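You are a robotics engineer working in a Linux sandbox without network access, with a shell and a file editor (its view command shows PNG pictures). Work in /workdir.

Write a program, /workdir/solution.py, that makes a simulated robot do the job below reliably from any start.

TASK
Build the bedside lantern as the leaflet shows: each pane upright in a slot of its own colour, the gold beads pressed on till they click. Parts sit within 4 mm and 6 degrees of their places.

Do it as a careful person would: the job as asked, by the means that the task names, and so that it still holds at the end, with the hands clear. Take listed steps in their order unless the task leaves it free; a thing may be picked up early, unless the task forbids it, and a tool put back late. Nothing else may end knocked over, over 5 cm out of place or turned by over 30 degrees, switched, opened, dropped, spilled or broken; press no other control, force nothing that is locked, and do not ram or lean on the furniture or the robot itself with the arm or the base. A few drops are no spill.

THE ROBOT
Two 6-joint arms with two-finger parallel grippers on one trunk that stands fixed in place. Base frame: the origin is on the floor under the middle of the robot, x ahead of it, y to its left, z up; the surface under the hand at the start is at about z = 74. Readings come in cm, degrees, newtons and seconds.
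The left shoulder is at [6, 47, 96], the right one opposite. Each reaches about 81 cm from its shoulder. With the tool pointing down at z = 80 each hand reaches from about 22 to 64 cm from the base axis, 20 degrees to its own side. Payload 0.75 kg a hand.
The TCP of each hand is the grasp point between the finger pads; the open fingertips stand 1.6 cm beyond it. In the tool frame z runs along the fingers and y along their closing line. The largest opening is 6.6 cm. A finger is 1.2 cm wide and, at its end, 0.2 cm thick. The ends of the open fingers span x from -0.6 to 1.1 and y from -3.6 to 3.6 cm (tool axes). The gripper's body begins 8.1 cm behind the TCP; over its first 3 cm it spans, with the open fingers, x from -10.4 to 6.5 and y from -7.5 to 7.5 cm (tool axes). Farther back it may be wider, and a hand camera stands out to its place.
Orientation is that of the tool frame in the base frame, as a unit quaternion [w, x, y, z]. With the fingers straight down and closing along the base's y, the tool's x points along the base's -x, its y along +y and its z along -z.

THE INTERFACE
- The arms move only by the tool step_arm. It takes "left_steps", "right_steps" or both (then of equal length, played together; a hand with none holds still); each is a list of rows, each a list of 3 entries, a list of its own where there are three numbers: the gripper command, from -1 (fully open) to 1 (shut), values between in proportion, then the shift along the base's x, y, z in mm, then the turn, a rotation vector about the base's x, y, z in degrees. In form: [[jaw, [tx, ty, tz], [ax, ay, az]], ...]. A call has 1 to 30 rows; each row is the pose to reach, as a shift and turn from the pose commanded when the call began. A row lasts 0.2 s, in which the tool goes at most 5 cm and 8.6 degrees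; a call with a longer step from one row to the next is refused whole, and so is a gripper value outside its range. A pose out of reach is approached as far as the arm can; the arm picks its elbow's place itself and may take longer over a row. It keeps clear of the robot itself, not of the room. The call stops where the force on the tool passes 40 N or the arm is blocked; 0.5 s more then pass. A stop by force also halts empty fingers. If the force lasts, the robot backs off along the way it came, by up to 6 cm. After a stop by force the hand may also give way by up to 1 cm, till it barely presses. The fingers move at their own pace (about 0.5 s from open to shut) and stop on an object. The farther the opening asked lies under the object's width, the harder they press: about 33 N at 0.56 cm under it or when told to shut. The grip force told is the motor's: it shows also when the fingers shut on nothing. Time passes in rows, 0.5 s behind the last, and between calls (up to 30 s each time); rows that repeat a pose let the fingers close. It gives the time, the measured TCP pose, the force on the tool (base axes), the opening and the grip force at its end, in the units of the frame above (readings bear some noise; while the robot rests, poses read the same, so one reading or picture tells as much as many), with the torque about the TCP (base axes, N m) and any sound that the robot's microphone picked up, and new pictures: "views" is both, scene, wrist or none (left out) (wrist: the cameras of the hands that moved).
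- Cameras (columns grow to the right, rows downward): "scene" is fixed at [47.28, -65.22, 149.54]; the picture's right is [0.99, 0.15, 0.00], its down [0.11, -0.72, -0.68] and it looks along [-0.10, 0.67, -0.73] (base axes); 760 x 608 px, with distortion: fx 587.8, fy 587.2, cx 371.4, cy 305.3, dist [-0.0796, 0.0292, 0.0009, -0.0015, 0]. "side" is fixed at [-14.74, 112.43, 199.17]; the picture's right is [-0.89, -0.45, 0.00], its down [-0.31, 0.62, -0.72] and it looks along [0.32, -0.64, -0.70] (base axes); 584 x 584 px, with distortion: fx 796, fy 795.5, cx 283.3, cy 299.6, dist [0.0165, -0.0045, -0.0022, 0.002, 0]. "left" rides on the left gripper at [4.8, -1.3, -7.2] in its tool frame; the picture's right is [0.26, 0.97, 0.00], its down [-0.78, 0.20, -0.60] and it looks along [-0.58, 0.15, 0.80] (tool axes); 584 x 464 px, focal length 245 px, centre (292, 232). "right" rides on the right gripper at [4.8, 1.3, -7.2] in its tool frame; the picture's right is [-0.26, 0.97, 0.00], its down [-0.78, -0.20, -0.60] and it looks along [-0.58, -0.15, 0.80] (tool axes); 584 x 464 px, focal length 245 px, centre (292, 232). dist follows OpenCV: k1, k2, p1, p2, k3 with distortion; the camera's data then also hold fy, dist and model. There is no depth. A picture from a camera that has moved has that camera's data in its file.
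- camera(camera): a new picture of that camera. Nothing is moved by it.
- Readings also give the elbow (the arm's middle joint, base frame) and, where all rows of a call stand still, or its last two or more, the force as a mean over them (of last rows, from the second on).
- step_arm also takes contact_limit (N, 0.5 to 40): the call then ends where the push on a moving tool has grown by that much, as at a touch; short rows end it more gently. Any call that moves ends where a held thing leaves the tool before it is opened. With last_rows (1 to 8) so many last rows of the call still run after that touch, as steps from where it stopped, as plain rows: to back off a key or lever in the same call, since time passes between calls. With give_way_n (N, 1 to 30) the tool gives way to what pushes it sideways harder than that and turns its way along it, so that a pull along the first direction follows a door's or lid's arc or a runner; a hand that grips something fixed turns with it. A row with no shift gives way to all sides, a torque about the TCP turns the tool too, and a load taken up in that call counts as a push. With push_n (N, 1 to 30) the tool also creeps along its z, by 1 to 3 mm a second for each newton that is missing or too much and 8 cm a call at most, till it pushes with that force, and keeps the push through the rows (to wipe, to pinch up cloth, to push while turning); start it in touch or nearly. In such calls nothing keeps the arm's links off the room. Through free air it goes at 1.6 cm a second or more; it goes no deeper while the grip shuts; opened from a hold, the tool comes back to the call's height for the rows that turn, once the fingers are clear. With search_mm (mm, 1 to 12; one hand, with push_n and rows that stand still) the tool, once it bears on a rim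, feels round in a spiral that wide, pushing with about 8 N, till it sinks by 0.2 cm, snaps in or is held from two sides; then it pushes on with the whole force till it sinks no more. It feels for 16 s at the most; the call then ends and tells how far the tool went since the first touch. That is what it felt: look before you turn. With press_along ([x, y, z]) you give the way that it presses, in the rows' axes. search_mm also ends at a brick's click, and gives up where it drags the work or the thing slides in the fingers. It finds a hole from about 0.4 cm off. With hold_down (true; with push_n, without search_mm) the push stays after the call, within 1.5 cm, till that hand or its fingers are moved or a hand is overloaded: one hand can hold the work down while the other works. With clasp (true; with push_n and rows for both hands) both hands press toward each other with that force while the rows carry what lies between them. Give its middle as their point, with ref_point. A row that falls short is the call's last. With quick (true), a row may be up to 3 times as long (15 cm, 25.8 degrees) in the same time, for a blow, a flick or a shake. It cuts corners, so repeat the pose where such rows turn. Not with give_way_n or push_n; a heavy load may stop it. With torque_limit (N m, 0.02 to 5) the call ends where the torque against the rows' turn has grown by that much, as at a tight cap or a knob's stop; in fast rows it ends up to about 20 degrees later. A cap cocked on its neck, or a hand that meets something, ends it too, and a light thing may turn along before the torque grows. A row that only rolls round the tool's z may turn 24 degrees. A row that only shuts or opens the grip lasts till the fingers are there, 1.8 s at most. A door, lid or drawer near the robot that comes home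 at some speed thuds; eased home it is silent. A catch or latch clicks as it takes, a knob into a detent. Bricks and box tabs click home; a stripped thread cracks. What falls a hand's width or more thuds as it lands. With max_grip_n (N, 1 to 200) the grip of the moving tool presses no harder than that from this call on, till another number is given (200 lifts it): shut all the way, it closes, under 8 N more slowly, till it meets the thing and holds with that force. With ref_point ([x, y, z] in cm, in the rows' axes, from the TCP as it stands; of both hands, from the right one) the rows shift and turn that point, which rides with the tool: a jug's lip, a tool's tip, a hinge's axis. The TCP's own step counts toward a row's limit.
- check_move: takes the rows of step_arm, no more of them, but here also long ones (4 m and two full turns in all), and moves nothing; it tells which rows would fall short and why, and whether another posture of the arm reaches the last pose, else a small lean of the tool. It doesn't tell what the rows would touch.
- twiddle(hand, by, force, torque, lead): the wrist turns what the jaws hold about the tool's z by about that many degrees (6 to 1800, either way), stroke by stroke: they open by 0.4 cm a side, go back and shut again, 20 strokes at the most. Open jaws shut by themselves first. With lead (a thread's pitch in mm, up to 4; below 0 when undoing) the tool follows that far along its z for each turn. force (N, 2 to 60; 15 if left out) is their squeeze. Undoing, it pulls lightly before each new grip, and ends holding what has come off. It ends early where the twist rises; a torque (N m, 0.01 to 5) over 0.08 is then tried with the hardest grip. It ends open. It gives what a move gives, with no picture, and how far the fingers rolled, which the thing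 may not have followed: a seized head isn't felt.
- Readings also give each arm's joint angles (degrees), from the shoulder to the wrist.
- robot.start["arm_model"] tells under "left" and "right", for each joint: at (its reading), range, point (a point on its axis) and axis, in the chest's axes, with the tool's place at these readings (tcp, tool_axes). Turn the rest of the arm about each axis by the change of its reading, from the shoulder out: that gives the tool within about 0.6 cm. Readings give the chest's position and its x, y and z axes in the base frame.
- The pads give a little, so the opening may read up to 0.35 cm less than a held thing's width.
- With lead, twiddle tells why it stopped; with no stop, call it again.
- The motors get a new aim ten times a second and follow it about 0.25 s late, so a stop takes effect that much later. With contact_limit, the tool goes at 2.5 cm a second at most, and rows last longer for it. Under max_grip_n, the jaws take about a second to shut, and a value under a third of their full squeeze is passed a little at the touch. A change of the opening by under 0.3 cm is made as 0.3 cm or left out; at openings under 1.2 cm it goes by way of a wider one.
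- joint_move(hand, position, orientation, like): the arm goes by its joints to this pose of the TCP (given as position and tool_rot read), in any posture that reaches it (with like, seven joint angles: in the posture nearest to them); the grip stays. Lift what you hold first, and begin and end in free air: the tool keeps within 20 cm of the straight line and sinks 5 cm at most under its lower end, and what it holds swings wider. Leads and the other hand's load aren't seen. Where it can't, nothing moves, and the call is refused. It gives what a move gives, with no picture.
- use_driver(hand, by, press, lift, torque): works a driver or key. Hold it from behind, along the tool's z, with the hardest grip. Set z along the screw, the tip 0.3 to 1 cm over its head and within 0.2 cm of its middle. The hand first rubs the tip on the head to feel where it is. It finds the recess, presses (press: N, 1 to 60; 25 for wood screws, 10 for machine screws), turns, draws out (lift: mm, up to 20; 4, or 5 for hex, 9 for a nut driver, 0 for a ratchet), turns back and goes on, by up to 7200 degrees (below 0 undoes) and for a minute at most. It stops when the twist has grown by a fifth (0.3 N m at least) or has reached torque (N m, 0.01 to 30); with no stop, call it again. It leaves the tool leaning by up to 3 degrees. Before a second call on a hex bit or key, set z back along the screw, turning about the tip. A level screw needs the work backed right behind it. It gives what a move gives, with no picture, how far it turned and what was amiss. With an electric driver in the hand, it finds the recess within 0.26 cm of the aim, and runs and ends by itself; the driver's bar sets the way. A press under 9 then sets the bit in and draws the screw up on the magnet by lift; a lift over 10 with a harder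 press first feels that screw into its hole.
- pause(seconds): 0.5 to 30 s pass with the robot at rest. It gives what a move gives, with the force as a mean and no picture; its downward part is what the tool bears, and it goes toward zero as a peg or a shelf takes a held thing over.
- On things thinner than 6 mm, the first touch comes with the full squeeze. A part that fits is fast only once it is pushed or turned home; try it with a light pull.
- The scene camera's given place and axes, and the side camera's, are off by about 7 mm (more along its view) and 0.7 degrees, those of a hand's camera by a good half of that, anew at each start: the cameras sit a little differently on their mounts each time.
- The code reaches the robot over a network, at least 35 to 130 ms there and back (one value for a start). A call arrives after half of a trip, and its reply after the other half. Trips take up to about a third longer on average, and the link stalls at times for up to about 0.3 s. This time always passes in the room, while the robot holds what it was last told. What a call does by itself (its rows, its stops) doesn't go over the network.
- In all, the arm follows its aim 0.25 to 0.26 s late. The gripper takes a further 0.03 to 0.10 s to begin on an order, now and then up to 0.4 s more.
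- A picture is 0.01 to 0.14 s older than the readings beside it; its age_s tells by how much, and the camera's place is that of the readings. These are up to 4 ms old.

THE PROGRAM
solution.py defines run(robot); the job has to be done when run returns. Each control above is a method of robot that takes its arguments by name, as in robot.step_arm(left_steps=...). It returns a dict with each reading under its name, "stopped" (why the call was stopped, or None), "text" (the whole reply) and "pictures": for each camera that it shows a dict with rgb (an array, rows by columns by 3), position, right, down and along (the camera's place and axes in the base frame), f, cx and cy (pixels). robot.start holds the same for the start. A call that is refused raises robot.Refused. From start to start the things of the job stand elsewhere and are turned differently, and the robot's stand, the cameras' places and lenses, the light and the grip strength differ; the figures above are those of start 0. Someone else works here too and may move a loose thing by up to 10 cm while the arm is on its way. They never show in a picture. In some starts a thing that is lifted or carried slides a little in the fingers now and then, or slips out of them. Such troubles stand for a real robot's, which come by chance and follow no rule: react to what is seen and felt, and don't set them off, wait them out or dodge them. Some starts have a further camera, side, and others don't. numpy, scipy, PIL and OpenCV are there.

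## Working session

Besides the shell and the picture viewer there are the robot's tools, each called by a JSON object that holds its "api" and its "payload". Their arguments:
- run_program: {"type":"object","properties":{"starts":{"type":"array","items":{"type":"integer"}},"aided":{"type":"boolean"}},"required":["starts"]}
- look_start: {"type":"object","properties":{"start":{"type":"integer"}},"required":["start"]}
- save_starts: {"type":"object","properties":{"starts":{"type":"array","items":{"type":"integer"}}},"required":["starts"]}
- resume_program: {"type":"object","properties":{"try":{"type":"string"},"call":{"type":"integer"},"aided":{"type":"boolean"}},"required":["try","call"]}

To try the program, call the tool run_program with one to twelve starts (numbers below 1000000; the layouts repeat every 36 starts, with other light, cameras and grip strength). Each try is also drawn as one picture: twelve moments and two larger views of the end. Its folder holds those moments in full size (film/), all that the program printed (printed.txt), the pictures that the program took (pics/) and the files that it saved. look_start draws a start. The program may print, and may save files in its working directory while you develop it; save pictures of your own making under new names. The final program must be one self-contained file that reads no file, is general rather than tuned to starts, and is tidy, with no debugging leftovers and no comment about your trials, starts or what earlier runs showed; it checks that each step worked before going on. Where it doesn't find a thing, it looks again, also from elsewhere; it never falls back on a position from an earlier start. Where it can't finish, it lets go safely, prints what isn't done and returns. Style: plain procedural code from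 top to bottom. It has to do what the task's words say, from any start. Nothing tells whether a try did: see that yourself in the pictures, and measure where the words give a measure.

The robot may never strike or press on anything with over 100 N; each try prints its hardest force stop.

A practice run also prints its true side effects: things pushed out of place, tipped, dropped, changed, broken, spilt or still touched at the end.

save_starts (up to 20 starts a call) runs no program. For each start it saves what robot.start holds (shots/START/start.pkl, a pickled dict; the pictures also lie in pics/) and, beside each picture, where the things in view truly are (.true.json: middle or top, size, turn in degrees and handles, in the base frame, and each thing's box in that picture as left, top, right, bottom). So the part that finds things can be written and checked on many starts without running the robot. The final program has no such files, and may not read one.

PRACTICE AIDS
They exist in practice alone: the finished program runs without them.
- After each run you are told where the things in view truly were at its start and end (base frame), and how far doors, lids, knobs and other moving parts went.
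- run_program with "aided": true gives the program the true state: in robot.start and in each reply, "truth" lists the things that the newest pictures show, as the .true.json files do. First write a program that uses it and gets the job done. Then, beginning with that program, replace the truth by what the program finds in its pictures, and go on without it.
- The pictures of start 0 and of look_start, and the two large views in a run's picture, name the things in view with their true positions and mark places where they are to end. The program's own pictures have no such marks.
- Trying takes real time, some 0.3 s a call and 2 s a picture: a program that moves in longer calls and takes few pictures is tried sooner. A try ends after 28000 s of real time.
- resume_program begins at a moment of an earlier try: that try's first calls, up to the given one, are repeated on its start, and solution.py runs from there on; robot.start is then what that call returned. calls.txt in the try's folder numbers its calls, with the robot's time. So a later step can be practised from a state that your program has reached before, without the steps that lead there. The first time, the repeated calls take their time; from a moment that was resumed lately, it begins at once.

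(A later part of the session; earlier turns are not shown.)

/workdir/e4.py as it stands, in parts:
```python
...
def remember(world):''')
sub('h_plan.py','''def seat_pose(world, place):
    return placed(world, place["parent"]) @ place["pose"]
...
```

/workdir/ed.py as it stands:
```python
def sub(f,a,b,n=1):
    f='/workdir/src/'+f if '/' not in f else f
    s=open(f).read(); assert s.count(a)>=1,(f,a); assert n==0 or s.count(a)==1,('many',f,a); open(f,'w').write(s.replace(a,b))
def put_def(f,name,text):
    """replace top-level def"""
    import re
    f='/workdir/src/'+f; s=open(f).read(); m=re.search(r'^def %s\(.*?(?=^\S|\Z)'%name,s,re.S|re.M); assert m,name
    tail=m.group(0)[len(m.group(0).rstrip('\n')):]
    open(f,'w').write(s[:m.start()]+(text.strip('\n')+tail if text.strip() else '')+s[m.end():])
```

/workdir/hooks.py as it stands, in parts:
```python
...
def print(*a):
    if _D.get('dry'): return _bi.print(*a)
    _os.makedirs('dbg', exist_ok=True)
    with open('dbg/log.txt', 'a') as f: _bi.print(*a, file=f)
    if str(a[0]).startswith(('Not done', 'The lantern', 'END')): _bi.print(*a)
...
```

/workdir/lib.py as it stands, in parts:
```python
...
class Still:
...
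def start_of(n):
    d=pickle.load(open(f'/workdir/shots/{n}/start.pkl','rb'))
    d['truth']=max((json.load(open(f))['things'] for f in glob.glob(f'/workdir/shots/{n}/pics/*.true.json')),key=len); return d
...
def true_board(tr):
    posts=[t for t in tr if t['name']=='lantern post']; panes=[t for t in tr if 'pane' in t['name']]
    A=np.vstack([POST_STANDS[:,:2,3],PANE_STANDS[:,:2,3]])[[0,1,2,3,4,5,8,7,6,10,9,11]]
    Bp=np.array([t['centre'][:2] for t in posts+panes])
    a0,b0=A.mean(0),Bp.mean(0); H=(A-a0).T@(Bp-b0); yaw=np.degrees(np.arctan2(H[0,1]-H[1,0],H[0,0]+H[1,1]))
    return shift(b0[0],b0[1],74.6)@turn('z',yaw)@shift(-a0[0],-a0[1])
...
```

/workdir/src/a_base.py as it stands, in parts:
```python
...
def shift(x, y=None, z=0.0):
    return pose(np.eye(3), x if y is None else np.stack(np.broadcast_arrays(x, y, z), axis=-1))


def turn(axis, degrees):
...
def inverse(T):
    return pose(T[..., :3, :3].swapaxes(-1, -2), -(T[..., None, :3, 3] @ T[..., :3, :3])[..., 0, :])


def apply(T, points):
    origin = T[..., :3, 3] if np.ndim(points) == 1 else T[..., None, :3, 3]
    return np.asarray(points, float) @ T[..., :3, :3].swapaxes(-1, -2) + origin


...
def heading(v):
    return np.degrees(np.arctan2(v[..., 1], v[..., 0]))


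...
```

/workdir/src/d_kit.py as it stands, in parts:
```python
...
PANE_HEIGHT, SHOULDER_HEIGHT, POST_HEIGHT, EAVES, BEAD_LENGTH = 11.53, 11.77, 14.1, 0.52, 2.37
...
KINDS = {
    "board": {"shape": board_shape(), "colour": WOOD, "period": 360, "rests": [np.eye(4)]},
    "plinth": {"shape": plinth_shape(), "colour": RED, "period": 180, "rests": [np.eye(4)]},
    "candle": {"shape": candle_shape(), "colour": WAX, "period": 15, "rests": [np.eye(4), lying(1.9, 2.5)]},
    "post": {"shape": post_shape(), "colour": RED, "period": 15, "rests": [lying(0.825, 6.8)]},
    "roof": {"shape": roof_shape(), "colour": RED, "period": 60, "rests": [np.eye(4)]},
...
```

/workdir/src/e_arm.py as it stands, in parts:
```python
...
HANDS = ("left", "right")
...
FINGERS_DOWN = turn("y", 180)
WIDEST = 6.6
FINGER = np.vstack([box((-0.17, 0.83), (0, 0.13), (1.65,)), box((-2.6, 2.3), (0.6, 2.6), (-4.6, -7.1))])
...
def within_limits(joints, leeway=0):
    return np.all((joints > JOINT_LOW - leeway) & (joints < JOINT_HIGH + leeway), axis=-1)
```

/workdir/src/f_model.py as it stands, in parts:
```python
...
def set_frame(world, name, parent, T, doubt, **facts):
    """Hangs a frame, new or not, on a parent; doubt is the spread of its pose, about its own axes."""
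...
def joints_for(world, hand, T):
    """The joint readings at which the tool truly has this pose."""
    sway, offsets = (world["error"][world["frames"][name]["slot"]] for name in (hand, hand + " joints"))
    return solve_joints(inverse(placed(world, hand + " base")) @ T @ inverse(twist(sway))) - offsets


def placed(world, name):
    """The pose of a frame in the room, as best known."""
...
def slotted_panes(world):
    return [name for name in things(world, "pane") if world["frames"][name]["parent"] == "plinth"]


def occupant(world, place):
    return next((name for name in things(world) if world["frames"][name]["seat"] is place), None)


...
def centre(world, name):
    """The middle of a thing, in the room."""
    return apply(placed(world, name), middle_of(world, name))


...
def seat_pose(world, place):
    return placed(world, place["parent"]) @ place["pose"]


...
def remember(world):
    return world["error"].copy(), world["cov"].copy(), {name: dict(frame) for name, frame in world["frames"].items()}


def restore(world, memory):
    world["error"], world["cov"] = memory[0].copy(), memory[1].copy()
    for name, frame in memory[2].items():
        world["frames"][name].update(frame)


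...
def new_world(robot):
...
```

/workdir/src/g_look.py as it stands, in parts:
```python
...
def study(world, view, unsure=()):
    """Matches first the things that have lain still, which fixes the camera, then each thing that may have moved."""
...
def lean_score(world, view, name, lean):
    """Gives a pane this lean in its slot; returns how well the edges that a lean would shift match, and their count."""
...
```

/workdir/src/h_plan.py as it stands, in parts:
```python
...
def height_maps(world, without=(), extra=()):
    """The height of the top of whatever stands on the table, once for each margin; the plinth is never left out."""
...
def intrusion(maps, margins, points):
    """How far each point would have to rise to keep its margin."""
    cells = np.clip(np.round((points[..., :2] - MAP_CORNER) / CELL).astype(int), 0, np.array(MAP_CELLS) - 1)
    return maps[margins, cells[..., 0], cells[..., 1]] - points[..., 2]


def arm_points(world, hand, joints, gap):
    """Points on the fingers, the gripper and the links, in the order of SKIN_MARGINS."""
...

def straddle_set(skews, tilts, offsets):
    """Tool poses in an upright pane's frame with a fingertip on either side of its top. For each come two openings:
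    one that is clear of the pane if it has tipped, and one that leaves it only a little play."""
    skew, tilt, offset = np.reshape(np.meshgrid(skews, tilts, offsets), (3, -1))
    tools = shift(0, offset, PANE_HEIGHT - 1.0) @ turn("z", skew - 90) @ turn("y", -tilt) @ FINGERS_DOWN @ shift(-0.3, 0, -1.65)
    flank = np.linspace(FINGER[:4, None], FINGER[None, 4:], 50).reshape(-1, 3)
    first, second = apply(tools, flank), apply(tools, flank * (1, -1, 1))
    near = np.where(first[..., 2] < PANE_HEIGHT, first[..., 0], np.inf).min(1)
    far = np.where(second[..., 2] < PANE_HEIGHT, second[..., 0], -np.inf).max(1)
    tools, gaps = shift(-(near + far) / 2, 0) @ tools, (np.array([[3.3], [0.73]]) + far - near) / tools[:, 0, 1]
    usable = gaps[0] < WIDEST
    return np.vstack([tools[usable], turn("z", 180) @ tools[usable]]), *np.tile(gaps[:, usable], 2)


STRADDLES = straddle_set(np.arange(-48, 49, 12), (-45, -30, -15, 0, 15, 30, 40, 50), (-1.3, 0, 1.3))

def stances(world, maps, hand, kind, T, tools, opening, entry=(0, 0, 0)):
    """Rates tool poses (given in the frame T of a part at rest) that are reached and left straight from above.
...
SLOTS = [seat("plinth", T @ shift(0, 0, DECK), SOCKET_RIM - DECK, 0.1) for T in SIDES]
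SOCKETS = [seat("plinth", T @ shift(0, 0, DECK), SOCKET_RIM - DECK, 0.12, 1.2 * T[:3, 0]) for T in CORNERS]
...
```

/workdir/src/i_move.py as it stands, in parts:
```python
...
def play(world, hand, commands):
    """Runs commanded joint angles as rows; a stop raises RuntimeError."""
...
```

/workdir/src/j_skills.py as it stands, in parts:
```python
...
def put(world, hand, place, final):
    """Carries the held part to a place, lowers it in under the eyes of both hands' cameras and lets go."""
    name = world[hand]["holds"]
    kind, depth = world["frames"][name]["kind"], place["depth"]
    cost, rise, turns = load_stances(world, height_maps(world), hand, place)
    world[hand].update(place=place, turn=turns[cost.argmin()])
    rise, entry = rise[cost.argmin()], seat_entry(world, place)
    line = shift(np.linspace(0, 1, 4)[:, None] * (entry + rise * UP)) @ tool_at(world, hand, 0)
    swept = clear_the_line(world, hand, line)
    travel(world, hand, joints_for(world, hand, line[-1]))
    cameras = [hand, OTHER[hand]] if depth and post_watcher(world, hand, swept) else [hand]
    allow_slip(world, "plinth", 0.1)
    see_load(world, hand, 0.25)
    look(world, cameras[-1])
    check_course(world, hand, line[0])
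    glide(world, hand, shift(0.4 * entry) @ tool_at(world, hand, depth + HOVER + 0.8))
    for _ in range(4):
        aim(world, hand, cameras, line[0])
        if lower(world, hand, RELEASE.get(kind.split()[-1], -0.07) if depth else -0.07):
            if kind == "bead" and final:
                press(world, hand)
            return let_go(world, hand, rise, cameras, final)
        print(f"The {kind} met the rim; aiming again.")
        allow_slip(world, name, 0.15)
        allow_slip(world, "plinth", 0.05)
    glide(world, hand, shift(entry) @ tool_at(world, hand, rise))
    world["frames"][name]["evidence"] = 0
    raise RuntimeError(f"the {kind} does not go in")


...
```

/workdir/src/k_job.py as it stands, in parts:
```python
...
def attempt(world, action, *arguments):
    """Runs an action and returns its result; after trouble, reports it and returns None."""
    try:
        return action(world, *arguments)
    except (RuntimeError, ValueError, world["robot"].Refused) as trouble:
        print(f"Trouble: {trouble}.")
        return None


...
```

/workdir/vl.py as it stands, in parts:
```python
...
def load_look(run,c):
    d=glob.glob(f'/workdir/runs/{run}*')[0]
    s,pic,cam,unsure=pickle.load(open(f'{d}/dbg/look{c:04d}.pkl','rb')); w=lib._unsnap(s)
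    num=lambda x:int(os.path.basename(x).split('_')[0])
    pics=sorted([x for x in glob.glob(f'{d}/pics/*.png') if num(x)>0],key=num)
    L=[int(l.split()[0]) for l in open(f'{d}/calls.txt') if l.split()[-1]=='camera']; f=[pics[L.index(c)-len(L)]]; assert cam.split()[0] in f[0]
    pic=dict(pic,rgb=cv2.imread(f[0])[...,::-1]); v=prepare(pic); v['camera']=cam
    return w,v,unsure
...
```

```bash
cd /workdir && sed -n 110,270p src/i_move.py
```

```text
        travel(world, hand, PARKED[hand])


def take_picture(world, camera):
    """A picture that goes with the latest readings: if the hand has crept on since, both are taken anew."""
    for _ in range(3):
        view = prepare(world["robot"].camera(camera=camera)["pictures"][camera])
        view["camera"] = camera + " camera"
        if camera not in HANDS:
            break
        due = shift(SHOULDER[camera]) @ world[camera]["read"] @ world["frames"][view["camera"]]["pose"]
        if np.linalg.norm((view["stated"] - due)[:3, 3]) < 0.12:
            break
        take_readings(world, world["robot"].pause(seconds=0.5))
    return view


def look(world, camera, unsure=()):
    """Takes a picture and corrects the model by it; a thing that keeps missing its place counts as lost."""
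    view = take_picture(world, camera)
    DEBUG("look", view, unsure)
    fits = study(world, view, unsure)
    settled = [name for name in fits if world["frames"][name]["parent"] in (None, "board") and name != "plinth"]
    if amiss(joint_fit(fits, settled), 100) and find_base(world, view, "board"):
        fits = study(world, view, unsure)
    if poor(fits.get("plinth")) and fits["plinth"][1] >= 60 and find_base(world, view, "plinth"):
        fits = study(world, view, unsure)
    for name, fit in fits.items():
        frame = world["frames"][name]
        is_shaded = frame["kind"] not in ("roof", "bead") and world["frames"]["roof"]["parent"] != "board"
        if frame["parent"] == "plinth" and (is_shaded or poor(fits.get("plinth"))):
            continue
        frame["sightings"] += good(fit)
        frame["misses"] = 0 if good(fit) else frame["misses"] + amiss(fit, 60 if "plinth" in (name, frame["parent"]) else 25)
        if name != "plinth" and frame["parent"] in ("board", "plinth") and frame["misses"] > min(frame["sightings"], 2):
            print(f"The {frame['kind']} is not where it was.")
            frame["known"] = False
    discover(world, view)
    DEBUG("looked", view, fits)
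    return fits


def go_and_see(world, hand, target, wish, points=None, bodies=None, avoid=None):
    """Takes the hand to a viewpoint near the wish from which the points are seen; returns whether there is one."""
    maps, other = height_maps(world), OTHER[hand]
    joints, cost = viewpoints(world, maps, hand, target, wish)
    avoid = loaded_points(world, other, world[other]["joints"]) if avoid is None else avoid
    k = np.flatnonzero(clearance(loaded_points(world, hand, joints, WIDEST), avoid) > 4)[:40]
    if points is not None:
        cost[k] += [5 * hidden_share(world, hand, q, points, bodies) for q in joints[k]]
    for best in k[np.argsort(cost[k])][:6]:
        steps = route(world, maps, hand, joints[best])
        if steps is not None:
            follow(world, hand, steps)
            if world[hand]["jaw"] > -1 and world[hand]["holds"] is None:
                set_fingers(world, hand, WIDEST)
            return True
    return False


# board x, y (for the left hand; mirrored for the right), then azimuth, elevation, distance and roll of the line of sight
SURVEY = [(-6, 27, -15, 60, 37, 0), (-14, 34, 30, 70, 30, 60), (-2, 22, -60, 35, 30, 0), (-14, 12, -90, 70, 24, -60),
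          (2, 26, -30, 70, 30, 150), (-4, 0, -30, 55, 30, 0), (-12, 4, -50, 72, 30, -150), (0, 0, -50, 30, 24, 0)]


def survey_view(world, hand, x, y, azimuth, elevation, distance, roll):
    side = 1 if hand == "left" else -1
    if go_and_see(world, hand, apply(placed(world, "board"), (x, side * y, 2)), (side * azimuth, elevation, distance, side * roll)):
        look(world, hand)


def look_from_afar(world):
    for camera in ("scene", "side"):
        if camera + " camera" in world["frames"]:
            look(world, camera)


def find_board(world):
    """Finds the board from afar or, failing that, with the camera of a hand held high; returns whether it did."""
    high = {hand: raised(world, hand, world[hand]["joints"], 104) for hand in HANDS}
    for hand in HANDS:
        set_command(world, hand, high[hand])
    for hand in HANDS:
        follow(world, hand, through([world[hand]["joints"], PARKED[hand]]))
    for camera in ("scene", "side", *HANDS):
        if camera in HANDS:
            follow(world, camera, through([world[camera]["joints"], high[camera]]))
        if camera + " camera" in world["frames"] and lay_out(world, take_picture(world, camera)) > 0.25:
            look(world, camera)
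            return True
    return False


def survey(world):
    """Finds the loose parts, and learns the arms' and cameras' errors by seeing the kit from many postures."""
    look_from_afar(world)
    for hand in HANDS:
        for wish in SURVEY:
            survey_view(world, hand, *wish)
        park(world, hand)


def look_along(world, name, axis, elevation, distance):
    """Inspects a thing along an axis from either end, with the two hands by turns; returns its fit."""
    frame, middle = world["frames"][name], centre(world, name)
    hand = sorted(HANDS, key=lambda hand: np.linalg.norm(SHOULDER[hand] - middle))[frame["inspections"] % 2]
    frame["inspections"] += 1
    points = apply(placed(world, name), np.outer([0.8, 1.4, 1.9], middle_of(world, name)))
    wish = (heading(axis) + np.array([0, 180]), elevation, distance, 0)
    DEBUG("inspect", name, hand)
    if go_and_see(world, hand, points[1], wish, points, other_bodies(world, name)):
        return look(world, hand).get(name)
    return None


def inspect_beads(world):
    """Looks along each loose bead whose ends have not yet been told apart."""
    for name in things(world, "bead") * 2:
        frame, axis = world["frames"][name], placed(world, name)[:3, 2]
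        if frame["known"] and frame["parent"] == "board" and frame["evidence"] < SURE and frame["inspections"] < 3:
            look_along(world, name, axis, 32 if abs(axis[2]) < 0.5 else 72, 19)


def inspect_panes(world):
    """Looks along each pane in a slot that has not been seen clearly since the last touch on the lantern."""
    for name in slotted_panes(world) * 3 if occupant(world, TOP) is None else []:
        frame = world["frames"][name]
        if frame["known"] and not frame["checked"] and frame["inspections"] < 3:
            fit = look_along(world, name, placed(world, name)[:3, 1], 62 - 10 * frame["inspections"], 24)
            if amiss(fit, 30) and not frame["checked"]:
                print(f"The {frame['kind']} is no longer in its slot.")
                frame["known"] = False


def lost(world):
    return missing(world) + (["plinth"] if world["frames"]["plinth"]["misses"] else [])


def search(world):
    """Looks for lost things: from afar with the arms out of the way, then closely where they were, then everywhere."""
    if not lost(world):
        return
    for hand in HANDS:
        park(world, hand)
    look_from_afar(world)
    for name in lost(world):
        last = centre(world, name) * (1, 1, 0) + (TABLE_HEIGHT + 2) * UP
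        for hand in sorted(HANDS, key=lambda hand: np.linalg.norm(SHOULDER[hand] - last)):
            for swing, elevation in ((0, 72), (50, 45), (-50, 45)):
                wish = (heading(last - SHOULDER[hand]) + swing, elevation, 30, 0)
                if name in lost(world) and go_and_see(world, hand, last, wish):
                    look(world, hand)
            park(world, hand)
    for hand in HANDS:
        for wish in SURVEY:
            if lost(world):
                survey_view(world, hand, *wish)
        park(world, hand)
```

```bash
cd /workdir && export OMP_NUM_THREADS=1 OPENBLAS_NUM_THREADS=1 && cat > ls1.py <<'E'
# python3 ls1.py RUN from to : lean scores of all slotted panes for each look
from vl import *
run,a,b=sys.argv[1],int(sys.argv[2]),int(sys.argv[3])
for f in sorted(glob.glob(f'runs/{run}/dbg/look*.pkl')):
    c=int(f[-8:-4])
    if not a<=c<=b: continue
    w,v,u=load_look(run,c); study(w,v,u); out=[]
    for sl in SLOTS:
        n=[n for n in slotted_panes(w) if np.allclose(w['frames'][n]['seat']['pose'],sl['pose'])]
        if not n: out.append('.'); continue
        m=remember(w); sc,ct=np.transpose([lean_score(w,v,n[0],l) for l in(-4.8,0,4.8)]); restore(w,m)
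        out.append('%2d %2d %2d/%-3d'%(*(sc*100).clip(0,99),ct.min()) if ct.min()>=8 else ' '*12)
    print(c,v['camera'][0],'|'.join(out))
E
python3 ls1.py 042_start55 690 850; grep "STEP\|plan" runs/042_start55/dbg/log.txt | tail -22 | cut -c1-100
```

```text
695 l             |            |            |            |            |            
696 r             |            |            |            | 6 59 11/17 |            
697 s             |            |            |            |            |            
701 l             |            | 1 94  4/43 |            |            |            
703 l             |            | 1 95  6/41 |            |            |            
706 l             |            | 2 95  5/34 |            |            |            
709 l             |            |            |            |            |            
714 l             |            |            |            |            |            
715 r             |            |            |            |            |            
719 l             |            |            |            |            |            
720 r             |            |            |            |            |            
735 l             |            |            |            |            |            
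736 r             |            |            |            |            |            
737 s             |            |            |            |            |            
744 l             |            |            | 7 88 12/73 |            |            
746 l             |            |            | 2 81 21/68 |            |            
749 l             |            |            | 4 74 29/61 |            |            
752 l             |            |            |52 31  1/41 |            |            
756 l             |            |            |            |            |            
757 r             |            |            |74 25  6/15 |            |            
762 l             |            |            |            |            |            
763 r             |            |            |75 26  7/15 |            |            
781 l             |            |            |            |            |            
782 r             |            |            |77 31  6/15 |            |            
783 s             |            |            |            |            |            
787 r             |            |            |            |79  4 10/64 |            
789 r             |            |            |            |65  5 20/26 |            
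791 r             |            |            |            |            |            
795 r             |            |            |            |77  3  8/71 |10 95 43/9  
798 r             |            |            |            |            |            
799 r             |            |            |            |            |            
802 r             |            |            |            |            |            
808 r             |            |            |            |            |            
809 s             |            |            |            |            |            
813 r             |            |            |            |            |            
815 r             |            |            |            |            |            
817 r             |            |            |            |            |            
821 r             |            |            |            |            |            
826 r             |            |            |            |            |            
827 l             |            | 2 84  9/13 |50 19  9/20 |            |            
830 r             |            |            |82  7  2/23 |            |            
831 l             |            | 2 84 10/13 |51 20  9/20 |            |            
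846 r             |            |            |            |            |            
847 l             |            | 2 84  8/13 |52 20  8/20 |            |            
848 s             |            |            |            |            |            
 plan post 3 cost 0.61 left width 0.67 tilt 52 -> socket1
#469 t=721 cpu=36 STEP post socket2
 plan post 4 cost 1.02 right width 0.67 tilt 52 -> socket2
#503 t=773 cpu=38 STEP post socket3
 plan post 5 cost 0.52 right width 0.67 tilt 45 -> socket3
#536 t=819 cpu=40 STEP roof top
 plan roof cost 0.54 right width 2.17 tilt 52 -> top
#574 t=874 cpu=42 STEP bead pin0
 plan bead 4 cost 0.80 right width 1.75 tilt 52 -> pin5
#616 t=941 cpu=45 STEP bead pin0
 plan bead 3 cost 0.87 right width 1.75 tilt 60 -> pin4
#655 t=995 cpu=47 STEP bead pin0
 plan bead 1 cost 0.89 left width 1.75 tilt -45 -> pin3
#696 t=1053 cpu=49 STEP bead pin0
 plan bead 0 cost 3.16 left width 1.75 tilt -75 -> pin0
#736 t=1110 cpu=51 STEP bead pin1
 plan bead 2 cost 3.17 left width 1.75 tilt -75 -> pin1
#782 t=1183 cpu=54 STEP bead pin2
 plan bead 5 cost 7.12 right width 2.37 tilt -117 -> spare[ -7. -36.   1.]
#808 t=1221 cpu=56 STEP bead pin2
 plan bead 5 cost 0.35 right width 1.75 tilt 52 -> pin2
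#847 t=1276 cpu=58 STEP check None
```

```bash
cd /workdir && export OMP_NUM_THREADS=1 OPENBLAS_NUM_THREADS=1 && cat mv.py | head -20; cat > q1.py <<'E'
from vl import *
for c in (744,746,749,752):
    w,v,u=load_look('042_start55',c); study(w,v,u)
    pts=arm_points(w,'left',w['left']['joints'],w['left']['gap'])
    maps=height_maps(w,['bead 2'])
    print(c,'bead',centre(w,'bead 2'),'plinth',placed(w,'plinth')[:3,3],'tcp',placed(w,'left')[:3,3],'z',placed(w,'left')[:3,2],'x',placed(w,'left')[:3,0], 'F',w['left']['force'])
    print('   intr',[ (round(float(intrusion(maps,m,pts).max()),2)) for m in range(5)], pts[intrusion(maps,3,pts).argmax()])
E
python3 q1.py; python3 vl.py 042_start55 749n 752n >/dev/null && echo ok
```

```text
from lib import *
m=pickle.load(open(glob.glob(f'runs/{sys.argv[1]}/dbg/moves.pkl')[0],'rb'))
for x in m:
    if int(sys.argv[2])<=x[0]<=int(sys.argv[3]): print(x[0],x[1][0],len(x[2]),'q',x[3].round(0),'lead',(x[2][-1]-x[3]).round(1),'tcp',(chain(x[3])[6][:3,3]+SHOULDER[x[1]]),'F',x[4].round(0),x[5])
744 bead [34.88 15.97 75.47] plinth [50.75  9.55 74.65] tcp [34.85 16.05 80.79] z [ 0.18 -0.19 -0.97] x [-0.66  0.71 -0.26] F [0.8 0.  1.7]
   intr [-4.35, -4.25, -3.95, -3.01, -1.52] [36.56 16.84 79.23]
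746 bead [34.88 15.94 75.46] plinth [50.75  9.55 74.65] tcp [34.82 15.86 78.52] z [ 0.17 -0.2  -0.96] x [-0.65  0.71 -0.26] F [ 1.4 -2.   3.5]
   intr [-2.06, -1.96, -1.32, -0.46, 0.04] [35.91 17.37 76.68]
749 bead [34.88 15.95 75.46] plinth [50.74  9.55 74.65] tcp [34.86 16.   76.72] z [ 0.17 -0.19 -0.97] x [-0.65  0.71 -0.26] F [ 0.  -0.1  2.5]
   intr [-0.25, -0.15, 0.15, 1.1, 1.85] [36.55 16.81 75.12]
752 bead [35.02 15.64 80.65] plinth [50.75  9.55 74.65] tcp [34.73 15.96 81.81] z [ 0.17 -0.2  -0.96] x [-0.65  0.71 -0.27] F [-0.8  0.4 -4.9]
   intr [-5.33, -4.9, -4.6, -3.73, -2.55] [35.26 16.83 79.95]
ok
```

View /workdir/v/a.png

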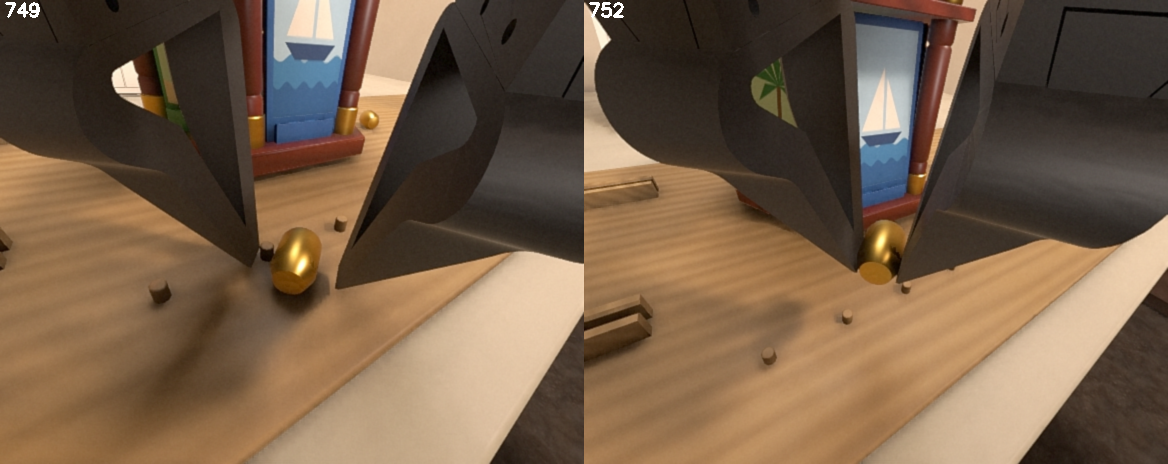

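```bash
cd /workdir; cat > ev.py <<'E'
# python3 ev.py RUNPREFIX : tipping events and rightings
import sys,glob,re
for d in sorted(glob.glob(f'runs/{sys.argv[1]}*')):
    try: L=open(d+'/dbg/log.txt').read().split('\n')
    except OSError: continue
    prev=[0]*6; act=[]; out=[]; call=''
    for l in L:
        s=l.split()
        if not s: continue
        if s[0]=='plan': act.append(s[1]+'>'+s[-1].split('[')[0] if 'spare' not in l else s[1]+'>spare')
        if s[0]=='stroke' and 'inf' not in l: act.append('R%s(%.0f)'%(s[2],float(s[3])))
        if 'met the rim' in l: act.append('RIM')
        if s[0]=='Trouble:': act.append('T')
        if 'STEP' in l: call=s[0]
        if s[0]=='leans':
            v=[0 if x=='.' else float(x.split('/')[0]) for x in re.sub(r't= *\d+','',l).split()[1:]]
            st=[(x>1.7)-(x<-1.7) for x in v]
            if st!=prev or any(a[0] in 'RT' for a in act): out.append(call+' '+'+'.join(act)+':'+''.join('-o+'[k+1] for k in st))
            prev=st; act=[]
    print(d[5:],' '.join(out),'|',L[-3][:30],L[-2][4:])
E
python3 ev.py 042
```

```text
042_start50 #209 pane>slot4+RIM:oooooo | The lantern is built. t=1252 cpu=59 calls=862
042_start53 #149 pane>slot0:+ooooo #161 R3(1):+ooooo #173 R3(1):oooooo | The lantern is built. t=1274 cpu=58 calls=868
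042_start54 #162 pane>slot5:+oooo+ #176 R3(1):-oooo+ #189 R3(1):ooooo+ #202 R4(0):ooooo- #222 R4(0):oooooo #463 post>socket0:o-oooo #477 R0(0):o+oooo #492 R0(0):oooooo #614 post>socket3+RIM:oooooo #650 bead>pin0+T:oooooo #793 bead>pin1+RIM:oooooo | The lantern is built. t=1390 cpu=64 calls=930
042_start55 #309 pane>slot1:o+oooo #321 R0(0):oooooo #782 bead>pin1:ooo-oo #808 bead>spare:-oo--o | Not done: blue pane, orange pa t=1288 cpu=58 calls=852
042_start56 #355 post>socket5+RIM:oooooo | The lantern is built. t=1184 cpu=59 calls=845
042_start57 #352 R3(0):oooooo #365 R3(0):oooooo #444 pane>slot2:oo+ooo #458 R2(0):oo-ooo #472 R2(0):oo+ooo #486 R2(0):oooooo #635 post>socket2:--o+o+ #647 R3(0):--ooo+ #659 R4(0):--oooo #674 R4(0):--oooo #689 R4(0):--oooo #706 R5(9):-ooooo #722 R5(2):-ooooo #1216 bead>pin2+RIM:-ooooo | Not done: blue pane. t=1746 cpu=93 calls=1221
042_start58 #649 bead>pin3+T:oooooo | The lantern is built. t=1264 cpu=72 calls=849
042_start59 #281 pane>slot2+RIM:oooooo #444 post>socket4+RIM:oooooo | The lantern is built. t=1326 cpu=59 calls=892
042_start60 #120 candle>ring+pane>slot5:ooooo- #134 R4(0):ooooo- #147 R4(0):oooooo #198 pane>slot0+RIM:oooooo #271 pane>slot2:oooo+o #288 R5(0):oooooo #674 R5(1):oooooo #688 R5(1):oooooo #700 R5(1):oooooo #712 R5(1):oooooo #724 R5(1):oooooo #736 R5(1):oooooo #907 bead>pin4+RIM:oooooo | The lantern is built. t=1465 cpu=64 calls=1027
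042_start61 #350 pane>slot1:o-oooo #365 R5(0):o-oooo #377 R5(0):o-oooo #389 R5(0):oooooo #523 post>socket1:oo-ooo #538 R2(0):oooooo #551 R2(0):oooooo #563 R2(0):oooooo #576 R2(0):oooooo #591 R2(0):oooooo #826 bead>pin1+T:oooooo | The lantern is built. t=1551 cpu=82 calls=1085
042_start63 #559 post>socket3+RIM:oooooo | The lantern is built. t=1331 cpu=56 calls=909
042_start78 #172 pane>slot0:+ooooo #184 R3(0):+ooooo #198 R3(0):oooooo #233 pane>slot2:+ooooo #248 R3(0):-ooooo #266 R3(0):oooooo #626 post>socket4:--o+oo #640 R0(0):-+o+oo #661 R0(0):-+o+oo #676 R0(0):-oo+oo #691 R0(0):-oo+oo #706 R0(0):-+o+oo #721 R0(0):-+o+oo #736 R0(0):-oo+oo #752 R0(0):-oo+oo #771 R1(0):-oo+oo #783 R1(0):-oo-oo #805 R1(0):-oo-oo #817 R1(0):-oo+oo #829 R1(0):-ooooo #845 R3(1):oooooo #863 R3(1):oooooo #986 bead>pin5:ooo-oo #1028 bead>pin2:oooooo | The lantern is built. t=1717 cpu=91 calls=1182
```

```bash
cd /workdir && export OMP_NUM_THREADS=1 OPENBLAS_NUM_THREADS=1 && cat > q1.py <<'E'
from vl import *
w,v,u=load_look('042_start57',636); study(w,v,u)
print('plinth',placed(w,'plinth')[:3,3],heading(placed(w,'plinth')[:3,0]))
tools,wide,narrow=STRADDLES
print(len(tools))
for n in slotted_panes(w):
    maps=height_maps(w,[n]); T=seat_pose(w,w['frames'][n]['seat'])
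    for h in HANDS:
        j=joints_for(w,h,T@tools); ok=within_limits(j)
        c=[stances(w,maps,h,w['frames'][n]['kind'],T,tools,g)[0] for g in(wide,narrow)]
        print(n,T[:3,3].round(1),round(heading(T[:3,0])),h,ok.sum(),np.isfinite(c[0]).sum(),np.isfinite(c[1]).sum(),np.mean(c,0).min().round(1))
print([ (k,occupant(w,s)) for k,s in enumerate(SOCKETS)])
E
python3 q1.py; cat src/e_arm.py; grep -n "plan pane" runs/042_start57/dbg/log.txt
```

```text
plinth [55.58 -5.21 74.65] 1.3499299796063797
360
pane 0 [ 52.3 -11.1  76.7] -119 left 17 1 1 2.7
pane 0 [ 52.3 -11.1  76.7] -119 right 141 51 53 0.1
pane 1 [62.3 -5.1 76.7] 1 left 0 0 0 inf
pane 1 [62.3 -5.1 76.7] 1 right 17 1 0 inf
pane 2 [52.1  0.6 76.7] 121 left 24 2 2 9.8
pane 2 [52.1  0.6 76.7] 121 right 89 38 5 1.2
pane 3 [48.8 -5.4 76.7] -179 left 59 16 0 inf
pane 3 [48.8 -5.4 76.7] -179 right 129 54 60 0.0
pane 4 [ 59.1 -11.   76.7] -59 left 0 0 0 inf
pane 4 [ 59.1 -11.   76.7] -59 right 105 53 63 0.0
pane 5 [58.8  0.7 76.7] 61 left 58 14 2 9.0
pane 5 [58.8  0.7 76.7] 61 right 2 0 0 inf
[(0, 'post 0'), (1, 'post 5'), (2, 'post 1'), (3, None), (4, None), (5, 'post 4')]


# ---------------------------------------------------------------- the arms

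HANDS = ("left", "right")
OTHER = {"left": "right", "right": "left"}
SHOULDER = {"left": np.array([6.0, 47.0, 96.0]), "right": np.array([6.0, -47.0, 96.0])}
ELBOW_OFFSET, UPPER_ARM, FOREARM, WRIST = 5.955, 30.0, 30.0, 19.97
JOINT_AXES = "zyyzyz"
LINKS = shift(np.array([[0, 0, 0], [0, 0, 0], [ELBOW_OFFSET, 0, UPPER_ARM], [0, 0, FOREARM], [0, 0, 0], [0, 0, 0]], float))
JOINT_LOW, JOINT_HIGH = np.array([-100, -60, 24, -135, 10, -165]), np.array([100, 68.5, 145, 135, 120, 165])
JOINT_LEEWAY = np.array([8, 1.5, 8, 20, 5, 8])  # how far a correction may go past the limits that plans keep to
FINGERS_DOWN = turn("y", 180)
WIDEST = 6.6

FINGER = np.vstack([box((-0.17, 0.83), (0, 0.13), (1.65,)), box((-2.6, 2.3), (0.6, 2.6), (-4.6, -7.1))])
GRIPPER_BOXES = [((-1.75, 1.6), (-7.5, 7.5), (-9.6, -7.1)), ((-11.8, 0), (-2.6, 2.6), (-15, -10.3)),
                 ((-2.7, 2.7), (-2.7, 2.7), (-22, -9.6)), ((2, 6.6), (-2.5, 2.5), (-10.3, -7.6))]
FINGER_SHAPES = [shape([solid(FINGER * (1, side, 1), GREY, edges=False)]) for side in (1, -1)]
GRIPPER_SHAPE = shape([solid(box(*b), GREY, edges=False) for b in GRIPPER_BOXES])
LINK_SHAPE = shape([solid(box((-3.5, 3.5), (-3.5, 3.5), (-3, FOREARM)), GREY, edges=False)])
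ROBOT_DECK = shape([solid(box((-20, 18.5), (-65, 65), (78, 84.5)), GREY, edges=False)])


def chain(joints):
    """The frames of the six joints and of the tool, from the shoulder."""
    frames, T = [], np.eye(4)
    for k, axis in enumerate(JOINT_AXES):
        T = T @ LINKS[k] @ turn(axis, joints[..., k])
        frames.append(T)
    return frames + [T @ shift(0, 0, WRIST)]


def solve_joints(T):
    """Joint angles, elbow up, for tool poses given from the shoulder; an arm that is too short comes out straight."""
    wrist = T[..., :3, 3] - WRIST * T[..., :3, 2]
    upper, lean = np.hypot(ELBOW_OFFSET, UPPER_ARM), np.arctan2(ELBOW_OFFSET, UPPER_ARM)
    bend = np.arccos(np.clip((np.sum(wrist ** 2, axis=-1) - upper ** 2 - FOREARM ** 2) / (2 * upper * FOREARM), -1, 1))
    slope = np.arctan2(np.hypot(wrist[..., 0], wrist[..., 1]), wrist[..., 2])
    shoulder = np.degrees(slope - np.arctan2(FOREARM * np.sin(bend), upper + FOREARM * np.cos(bend)) - lean)
    waist, elbow = heading(wrist), np.degrees(bend + lean)
    M = turn("y", -shoulder - elbow) @ turn("z", -waist) @ T
    return np.stack([waist, shoulder, elbow, heading(M[..., :2, 2]), np.degrees(np.arccos(np.clip(M[..., 2, 2], -1, 1))),
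                     np.degrees(np.arctan2(M[..., 2, 1], -M[..., 2, 0]))], axis=-1)


def within_limits(joints, leeway=0):
    return np.all((joints > JOINT_LOW - leeway) & (joints < JOINT_HIGH + leeway), axis=-1)
96: plan pane 1 cost 5.24 left width 0.52 tilt 45 -> slot1
123: plan pane 1 cost 1.47 right width 5.63 tilt 60 -> slot0
159: plan pane 4 cost 3.86 left width 5.63 tilt 30 -> slot2
199: plan pane 4 cost 0.44 right width 0.52 tilt 45 -> slot5
231: plan pane 0 cost 1.34 right width 0.52 tilt 60 -> slot4
274: plan pane 3 cost 0.93 left width 0.52 tilt 52 -> slot3
320: plan pane 5 cost 0.84 left width 0.52 tilt 45 -> slot1
362: plan pane 2 cost 1.91 left width 5.63 tilt -45 -> slot2
```

```bash
cd /workdir && export OMP_NUM_THREADS=1 OPENBLAS_NUM_THREADS=1 && cat ed.py lib.py | head -60; sed -n 1,40p dry.py; sed -n 1,75p src/a_base.py | grep -v "^$" | head -70
```

```text
def sub(f,a,b,n=1):
    f='/workdir/src/'+f if '/' not in f else f
    s=open(f).read(); assert s.count(a)>=1,(f,a); assert n==0 or s.count(a)==1,('many',f,a); open(f,'w').write(s.replace(a,b))
def put_def(f,name,text):
    """replace top-level def"""
    import re
    f='/workdir/src/'+f; s=open(f).read(); m=re.search(r'^def %s\(.*?(?=^\S|\Z)'%name,s,re.S|re.M); assert m,name
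    tail=m.group(0)[len(m.group(0).rstrip('\n')):]
    open(f,'w').write(s[:m.start()]+(text.strip('\n')+tail if text.strip() else '')+s[m.end():])
import pickle,glob,sys,time,json,os
for _f in sorted(glob.glob('/workdir/src/*.py')): exec(compile(open(_f).read(),_f,'exec'))
np.set_printoptions(linewidth=200,suppress=True,precision=2)
class Still:
    def __init__(s,start): s.start=start
def start_of(n):
    d=pickle.load(open(f'/workdir/shots/{n}/start.pkl','rb'))
    d['truth']=max((json.load(open(f))['things'] for f in glob.glob(f'/workdir/shots/{n}/pics/*.true.json')),key=len); return d
def mkview(p,c): v=prepare(p); v['camera']=c+' camera'; return v
def overlay(world,view,scale=1,wanted=None):
    im=cv2.resize(np.clip(255*(view['rgb']/255)**.8,0,255).astype(np.uint8)[...,::-1],None,fx=scale,fy=scale,interpolation=cv2.INTER_CUBIC).copy()
    s=samples(world,view,wanted or things(world),3,400)
    if s is not None:
        o,l=edge_candidates(view,s,2); w=(l*np.exp(-.5*(o/.9)**2)).sum(1)
        for i,(p,n) in enumerate(zip(s['pixel'],s['normal'])):
            t=np.array([n[1],-n[0]])*.7
            cv2.line(im,tuple((((p-t+.5)*scale-.5)*16).astype(int)),tuple((((p+t+.5)*scale-.5)*16).astype(int)),(0,255,0) if w[i]>.15 else (255,0,255),1,cv2.LINE_AA,4)
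    return im[::-1,::-1].copy() if view['camera'][0] in 'lr' else im
def grid(ims,cols,out='/workdir/v/a.png'):
    H=max(i.shape[0] for i in ims);W=max(i.shape[1] for i in ims)
    ims=[np.pad(i,((0,H-i.shape[0]),(0,W-i.shape[1]),(0,0))) for i in ims]
    while len(ims)%cols: ims.append(ims[0]*0)
    cv2.imwrite(out,np.vstack([np.hstack(ims[i:i+cols]) for i in range(0,len(ims),cols)]))
def true_board(tr):
    posts=[t for t in tr if t['name']=='lantern post']; panes=[t for t in tr if 'pane' in t['name']]
    A=np.vstack([POST_STANDS[:,:2,3],PANE_STANDS[:,:2,3]])[[0,1,2,3,4,5,8,7,6,10,9,11]]
    Bp=np.array([t['centre'][:2] for t in posts+panes])
    a0,b0=A.mean(0),Bp.mean(0); H=(A-a0).T@(Bp-b0); yaw=np.degrees(np.arctan2(H[0,1]-H[1,0],H[0,0]+H[1,1]))
    return shift(b0[0],b0[1],74.6)@turn('z',yaw)@shift(-a0[0],-a0[1])
def fs(f): return ' '.join('%s:%.2f/%d'%(k.replace(' ',''),*v) for k,v in sorted(f.items()))
def DEBUG(*a): pass
# kinematic dry run: true layout, perfect robot, no pictures
from lib import *
import lib
exec(open('hooks.py').read(),lib.__dict__)
class Bot:
    class Refused(Exception): pass
    def __init__(s,d):
        s.start=d; s.T={}; s.gap={h:6.6 for h in HANDS}; s.t=0; s.pics=0; s.lead={h:np.zeros(6) for h in HANDS}
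        for h in HANDS:
            w,x,y,z=d[h+'_tool_rot']; s.T[h]=pose(Rotation.from_quat([x,y,z,w]).as_matrix(),d[h+'_position']-SHOULDER[h])
    def rep(s):
        o=dict(stopped=None,text='left click',time_s=s.t)
        for h,T in s.T.items():
            q=Rotation.from_matrix(T[:3,:3]).as_quat(); o.update({h+'_position':T[:3,3]+SHOULDER[h],h+'_tool_rot':[q[3],*q[:3]],h+'_grip_width':s.gap[h],h+'_contact_force':[0,0,0]})
        return o
    def joint_move(s,hand,position,orientation):
        w,x,y,z=orientation; s.T[hand]=pose(Rotation.from_quat([x,y,z,w]).as_matrix(),position-SHOULDER[hand]); s.t+=1.5; return s.rep()
    def step_arm(s,**k):
        for h in HANDS:
            if h+'_steps' in k:
                R=k[h+'_steps']; a=np.array([[0]*6]+[r[1]+r[2] for r in R]); a[:,:3]/=10; P=twist(a)
                dd=np.linalg.norm(np.diff(a[:,:3],axis=0),axis=1).max(); da=np.linalg.norm(untwist(inverse(P[:-1])@P[1:])[:,3:],axis=1).max()
                if dd>5 or da>8.6: print('LONG',dd,da)
                s.T[h]=pose(P[-1,:3,:3]@s.T[h][:3,:3],s.T[h][:3,3]+a[-1,:3]); s.t+=.2*len(R)+.6
                s.gap[h]=(1-R[-1][0])*3.3 if R[-1][0]<1 else s.width
        return s.rep()
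def dry(n,seed=0):
    d=start_of(n); bot=Bot(d); lib._D.update(dry=True,calls=0); lib.lead_for=lambda j,w:np.zeros(6)
    def look(world,camera,unsure=()): bot.pics+=1; return {k:(.7,50) for k in things(world)}
    def survey(w):
        v=mkview(d['pictures']['scene'],'scene'); lay_out(w,v)
        B=true_board(d['truth']); set_frame(w,'board',None,B,np.zeros(6))
        for t in d['truth']:
            for k in('plinth','candle','roof'):
                if k in t['name']: set_frame(w,k,'board',inverse(B)@shift(t['centre'][0],t['centre'][1],74.6)@turn('z',t['yaw']+90),np.zeros(6),known=True)
        for rep in range(2):
            for c in d['pictures']: v=mkview(d['pictures'][c],c); study(w,v,[]); discover(w,v)
        rg=np.random.default_rng(n+seed)
        for k in missing(w):
            while True:
"""Builds the bedside lantern: candle, six panes, six posts, roof, six beads.
The program keeps a model of the kit and of its own arms, matches the model's edges to every picture it takes, and
plans each grip and each path in that model. Lengths are in cm, angles in degrees.
"""
import cv2
import numpy as np
from scipy.spatial import ConvexHull, cKDTree
from scipy.spatial.transform import Rotation
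cv2.setNumThreads(1)
# ---------------------------------------------------------------- poses (4 x 4 matrices, or stacks of them)
UP = np.array([0.0, 0.0, 1.0])
def unit(v):
    return v / np.maximum(np.linalg.norm(v, axis=-1, keepdims=True), 1e-9)
def pose(axes, origin):
    T = np.zeros(np.broadcast_shapes(np.shape(axes)[:-2], np.shape(origin)[:-1]) + (4, 4))
    T[..., :3, :3], T[..., :3, 3], T[..., 3, 3] = axes, origin, 1
    return T
def shift(x, y=None, z=0.0):
    return pose(np.eye(3), x if y is None else np.stack(np.broadcast_arrays(x, y, z), axis=-1))
def turn(axis, degrees):
    i, j = {"x": (1, 2), "y": (2, 0), "z": (0, 1)}[axis]
    T = shift(np.zeros(np.shape(degrees) + (3,)))
    T[..., i, i] = T[..., j, j] = np.cos(np.radians(degrees))
    T[..., j, i] = np.sin(np.radians(degrees))
    T[..., i, j] = -T[..., j, i]
    return T
def inverse(T):
    return pose(T[..., :3, :3].swapaxes(-1, -2), -(T[..., None, :3, 3] @ T[..., :3, :3])[..., 0, :])
def apply(T, points):
    origin = T[..., :3, 3] if np.ndim(points) == 1 else T[..., None, :3, 3]
    return np.asarray(points, float) @ T[..., :3, :3].swapaxes(-1, -2) + origin
def twist(v):
    """Pose from a shift and a rotation vector."""
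    v = np.array(v, float)
    return pose(Rotation.from_rotvec(v[..., 3:], degrees=True).as_matrix(), v[..., :3])
def untwist(T):
    return np.concatenate([T[..., :3, 3], Rotation.from_matrix(T[..., :3, :3]).as_rotvec(degrees=True)], axis=-1)
def carry_over(T):
    """Matrix that takes a small twist in the frame T to the same motion in T's parent frame."""
    axes = T[:3, :3]
    return np.block([[axes, np.radians(np.cross(T[:3, 3], axes.T).T)], [np.zeros((3, 3)), axes]])
def heading(v):
    return np.degrees(np.arctan2(v[..., 1], v[..., 0]))
def wrap(degrees, period=360.0):
    return (degrees + period / 2) % period - period / 2
def angle_between(a, b):
    return np.degrees(np.arccos(np.clip(unit(a) @ unit(b), -1, 1)))
```

```bash
cd /workdir && export OMP_NUM_THREADS=1 OPENBLAS_NUM_THREADS=1 && python3 - <<'E'
from ed import *
put_def('h_plan.py','straddle_set','''
def straddle_set(skews, rolls, tilts, offsets):
    """Tool poses in an upright pane's frame with a fingertip on either side of its top. For each come two openings:
    one that is clear of the pane if it has tipped, and one that leaves it only a little play."""
    skew, roll, tilt, offset = np.reshape(np.meshgrid(skews, rolls, tilts, offsets), (4, -1))
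    tools = turn("y", roll) @ turn("z", skew - 90) @ turn("y", -tilt) @ FINGERS_DOWN @ shift(-0.3, 0, -1.65)
    flank, narrow = np.linspace(FINGER[:4, None], FINGER[None, 4:], 30).reshape(-1, 3), np.zeros(len(tools))
    for _ in range(4):
        half = narrow[:, None, None] / 2 * tools[:, None, :3, 1]
        first, second, depth = apply(tools, flank) + half, apply(tools, flank * (1, -1, 1)) - half, 1.0 + np.abs(half[..., 2])
        near = np.where(first[..., 2] < depth, first[..., 0], np.inf).min(1)
        far = np.where(second[..., 2] < depth, second[..., 0], -np.inf).max(1)
        narrow += (0.73 + far - near) / tools[:, 0, 1]
    tools, wide = shift(-(near + far) / 2, offset, PANE_HEIGHT - depth[:, 0]) @ tools, narrow + 2.57 / tools[:, 0, 1]
    usable = wide < WIDEST
    return np.vstack([tools[usable], turn("z", 180) @ tools[usable]]), np.tile(wide[usable], 2), np.tile(narrow[usable], 2)
''')
sub('h_plan.py','straddle_set(np.arange(-48, 49, 12), (','straddle_set(np.arange(-48, 49, 12), (-36, -24, -12, 0, 12, 24, 36), (')
E
cat > q1.py <<'E'
from lib import *
def best(w,maps,T,S):
    tools,wide,narrow=S
    r=np.array([[stances(w,maps,h,'blue pane',T,tools,g)[0] for g in(wide,narrow)] for h in HANDS]).mean(1)+.4*narrow
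    k=r.argmin()%len(tools)
    return '%.1f(%d,%.1f)'%(r.min(),np.degrees(np.arcsin(tools[k,2,1])),narrow[k])
S0=straddle_set(np.arange(-48, 49, 12),[0], (-45, -30, -15, 0, 15, 30, 40, 50), (-1.3, 0, 1.3))
print(len(STRADDLES[0]))
for n in range(36):
    d=start_of(n); w=new_world(Still(d)); B=true_board(d['truth']); set_frame(w,'board',None,B,np.zeros(6),known=True)
    t=[t for t in d['truth'] if 'plinth' in t['name']][0]
    P=shift(t['centre'][0],t['centre'][1],74.6)@turn('z',t['yaw']+90)
    set_frame(w,'plinth','board',inverse(B)@P,np.zeros(6),known=True)
    out=[]; t0=time.time()
    for k,s in enumerate(SLOTS):
        maps=height_maps(w,[],[(KINDS['post']['shape'],P@x['pose']) for x in SOCKETS]+[(KINDS['blue pane']['shape'],P@x['pose']) for x in SLOTS if x is not s])
        a=best(w,maps,P@s['pose'],S0)
        if float(a.split('(')[0])>4: out.append(f"{k}:{a}->{best(w,maps,P@s['pose'],STRADDLES)}")
    print(n,P[:2,3].round(0),*out)
E
python3 q1.py
```

```text
2016Traceback (most recent call last):
  File "/workdir/q1.py", line 16, in <module>
    maps=height_maps(w,[],[(KINDS['post']['shape'],P@x['pose']) for x in SOCKETS]+[(KINDS['blue pane']['shape'],P@x['pose']) for x in SLOTS if x is not s])
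  File "/workdir/src/h_plan.py", line 28, in height_maps
    bodies = [(kind_of(world, name)["shape"], placed(world, name)) for name in things(world)
                                                                               ~~~~~~^^^^^^^
  File "/workdir/src/f_model.py", line 71, in things
    return [name for name, frame in world["frames"].items() if frame.get("known") and frame["kind"].endswith(kind)]
                                                                                      ~~~~~^^^^^^^^
KeyError: 'kind'
```

```bash
cd /workdir && export OMP_NUM_THREADS=1 OPENBLAS_NUM_THREADS=1 && sed -i "s/np.zeros(6),known=True)\$/np.zeros(6),known=True,kind='K')/; 0,/kind='K'/s//kind='board'/; " q1.py && sed -i "s/kind='K'/kind='plinth'/" q1.py && time python3 q1.py
```

```text
2016
0 [52.  3.] 0:inf(0,2.6)->6.6(36,1.9)
1 [51.  4.] 0:10.3(0,3.3)->6.2(-35,2.0)
2 [56.  5.] 0:inf(0,2.6)->inf(32,2.9)
3 [52.  3.] 0:inf(0,2.6)->6.6(36,1.9)
4 [46. -2.]
5 [52.  3.] 0:inf(0,2.6)->6.6(36,1.9)
6 [45. 14.]
7 [56. -2.] 0:inf(0,2.6)->inf(32,2.9) 4:10.8(0,3.1)->2.0(9,2.2)
8 [44.  9.]
9 [46. -2.]
10 [52. -7.] 0:inf(0,2.6)->3.7(-24,1.3)
11 [52.  8.] 0:inf(0,2.6)->3.5(24,1.3)
12 [52. -7.] 0:inf(0,2.6)->3.7(-24,1.3)
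13 [52.  8.] 0:inf(0,2.6)->3.5(24,1.3)
14 [46.  3.]
15 [56.  3.] 0:inf(0,2.6)->inf(32,2.9)
16 [57.  8.] 2:inf(0,2.6)->inf(32,2.9) 3:10.7(0,3.3)->6.9(36,1.9)
17 [46.  8.]
18 [46. -1.]
19 [51. 10.] 0:9.9(0,0.7)->2.8(23,1.4) 5:9.2(0,0.7)->3.0(-21,2.0)
20 [46.  4.]
21 [55. -6.] 0:inf(0,2.6)->7.1(-36,1.9)
22 [50.  1.]
23 [56.  8.] 0:inf(0,2.6)->6.2(-35,2.0) 5:inf(0,2.6)->6.7(-32,2.7)
24 [56.  8.] 0:inf(0,2.6)->6.8(36,1.9) 5:inf(0,2.6)->10.5(12,1.0)
25 [52. -7.] 0:inf(0,2.6)->3.7(-24,1.3)
26 [62. -7.] 0:inf(0,2.6)->inf(32,2.9) 2:inf(0,2.6)->2.5(-21,2.0) 4:inf(0,2.6)->inf(32,2.9) 5:inf(0,2.6)->inf(32,2.9)
27 [55.  9.] 2:inf(0,2.6)->5.1(35,2.0) 3:inf(0,2.6)->5.3(-35,2.0)
28 [56. 10.] 0:inf(0,2.6)->5.6(-35,2.0) 5:inf(0,2.6)->5.1(35,2.0)
29 [46.  3.]
30 [56.  8.] 0:inf(0,2.6)->6.8(36,1.9) 5:inf(0,2.6)->10.5(12,1.0)
31 [46.  8.]
32 [55.  4.] 0:inf(0,2.6)->inf(32,2.9)
33 [52.  3.] 0:inf(0,2.6)->6.6(36,1.9)
34 [56.  3.] 0:inf(0,2.6)->inf(32,2.9)
35 [62. -7.] 0:inf(0,2.6)->inf(32,2.9) 1:inf(0,2.6)->inf(32,2.9) 4:10.8(0,3.1)->2.2(11,1.2)
real	0m15.734s
user	0m15.327s
sys	0m0.329s
```

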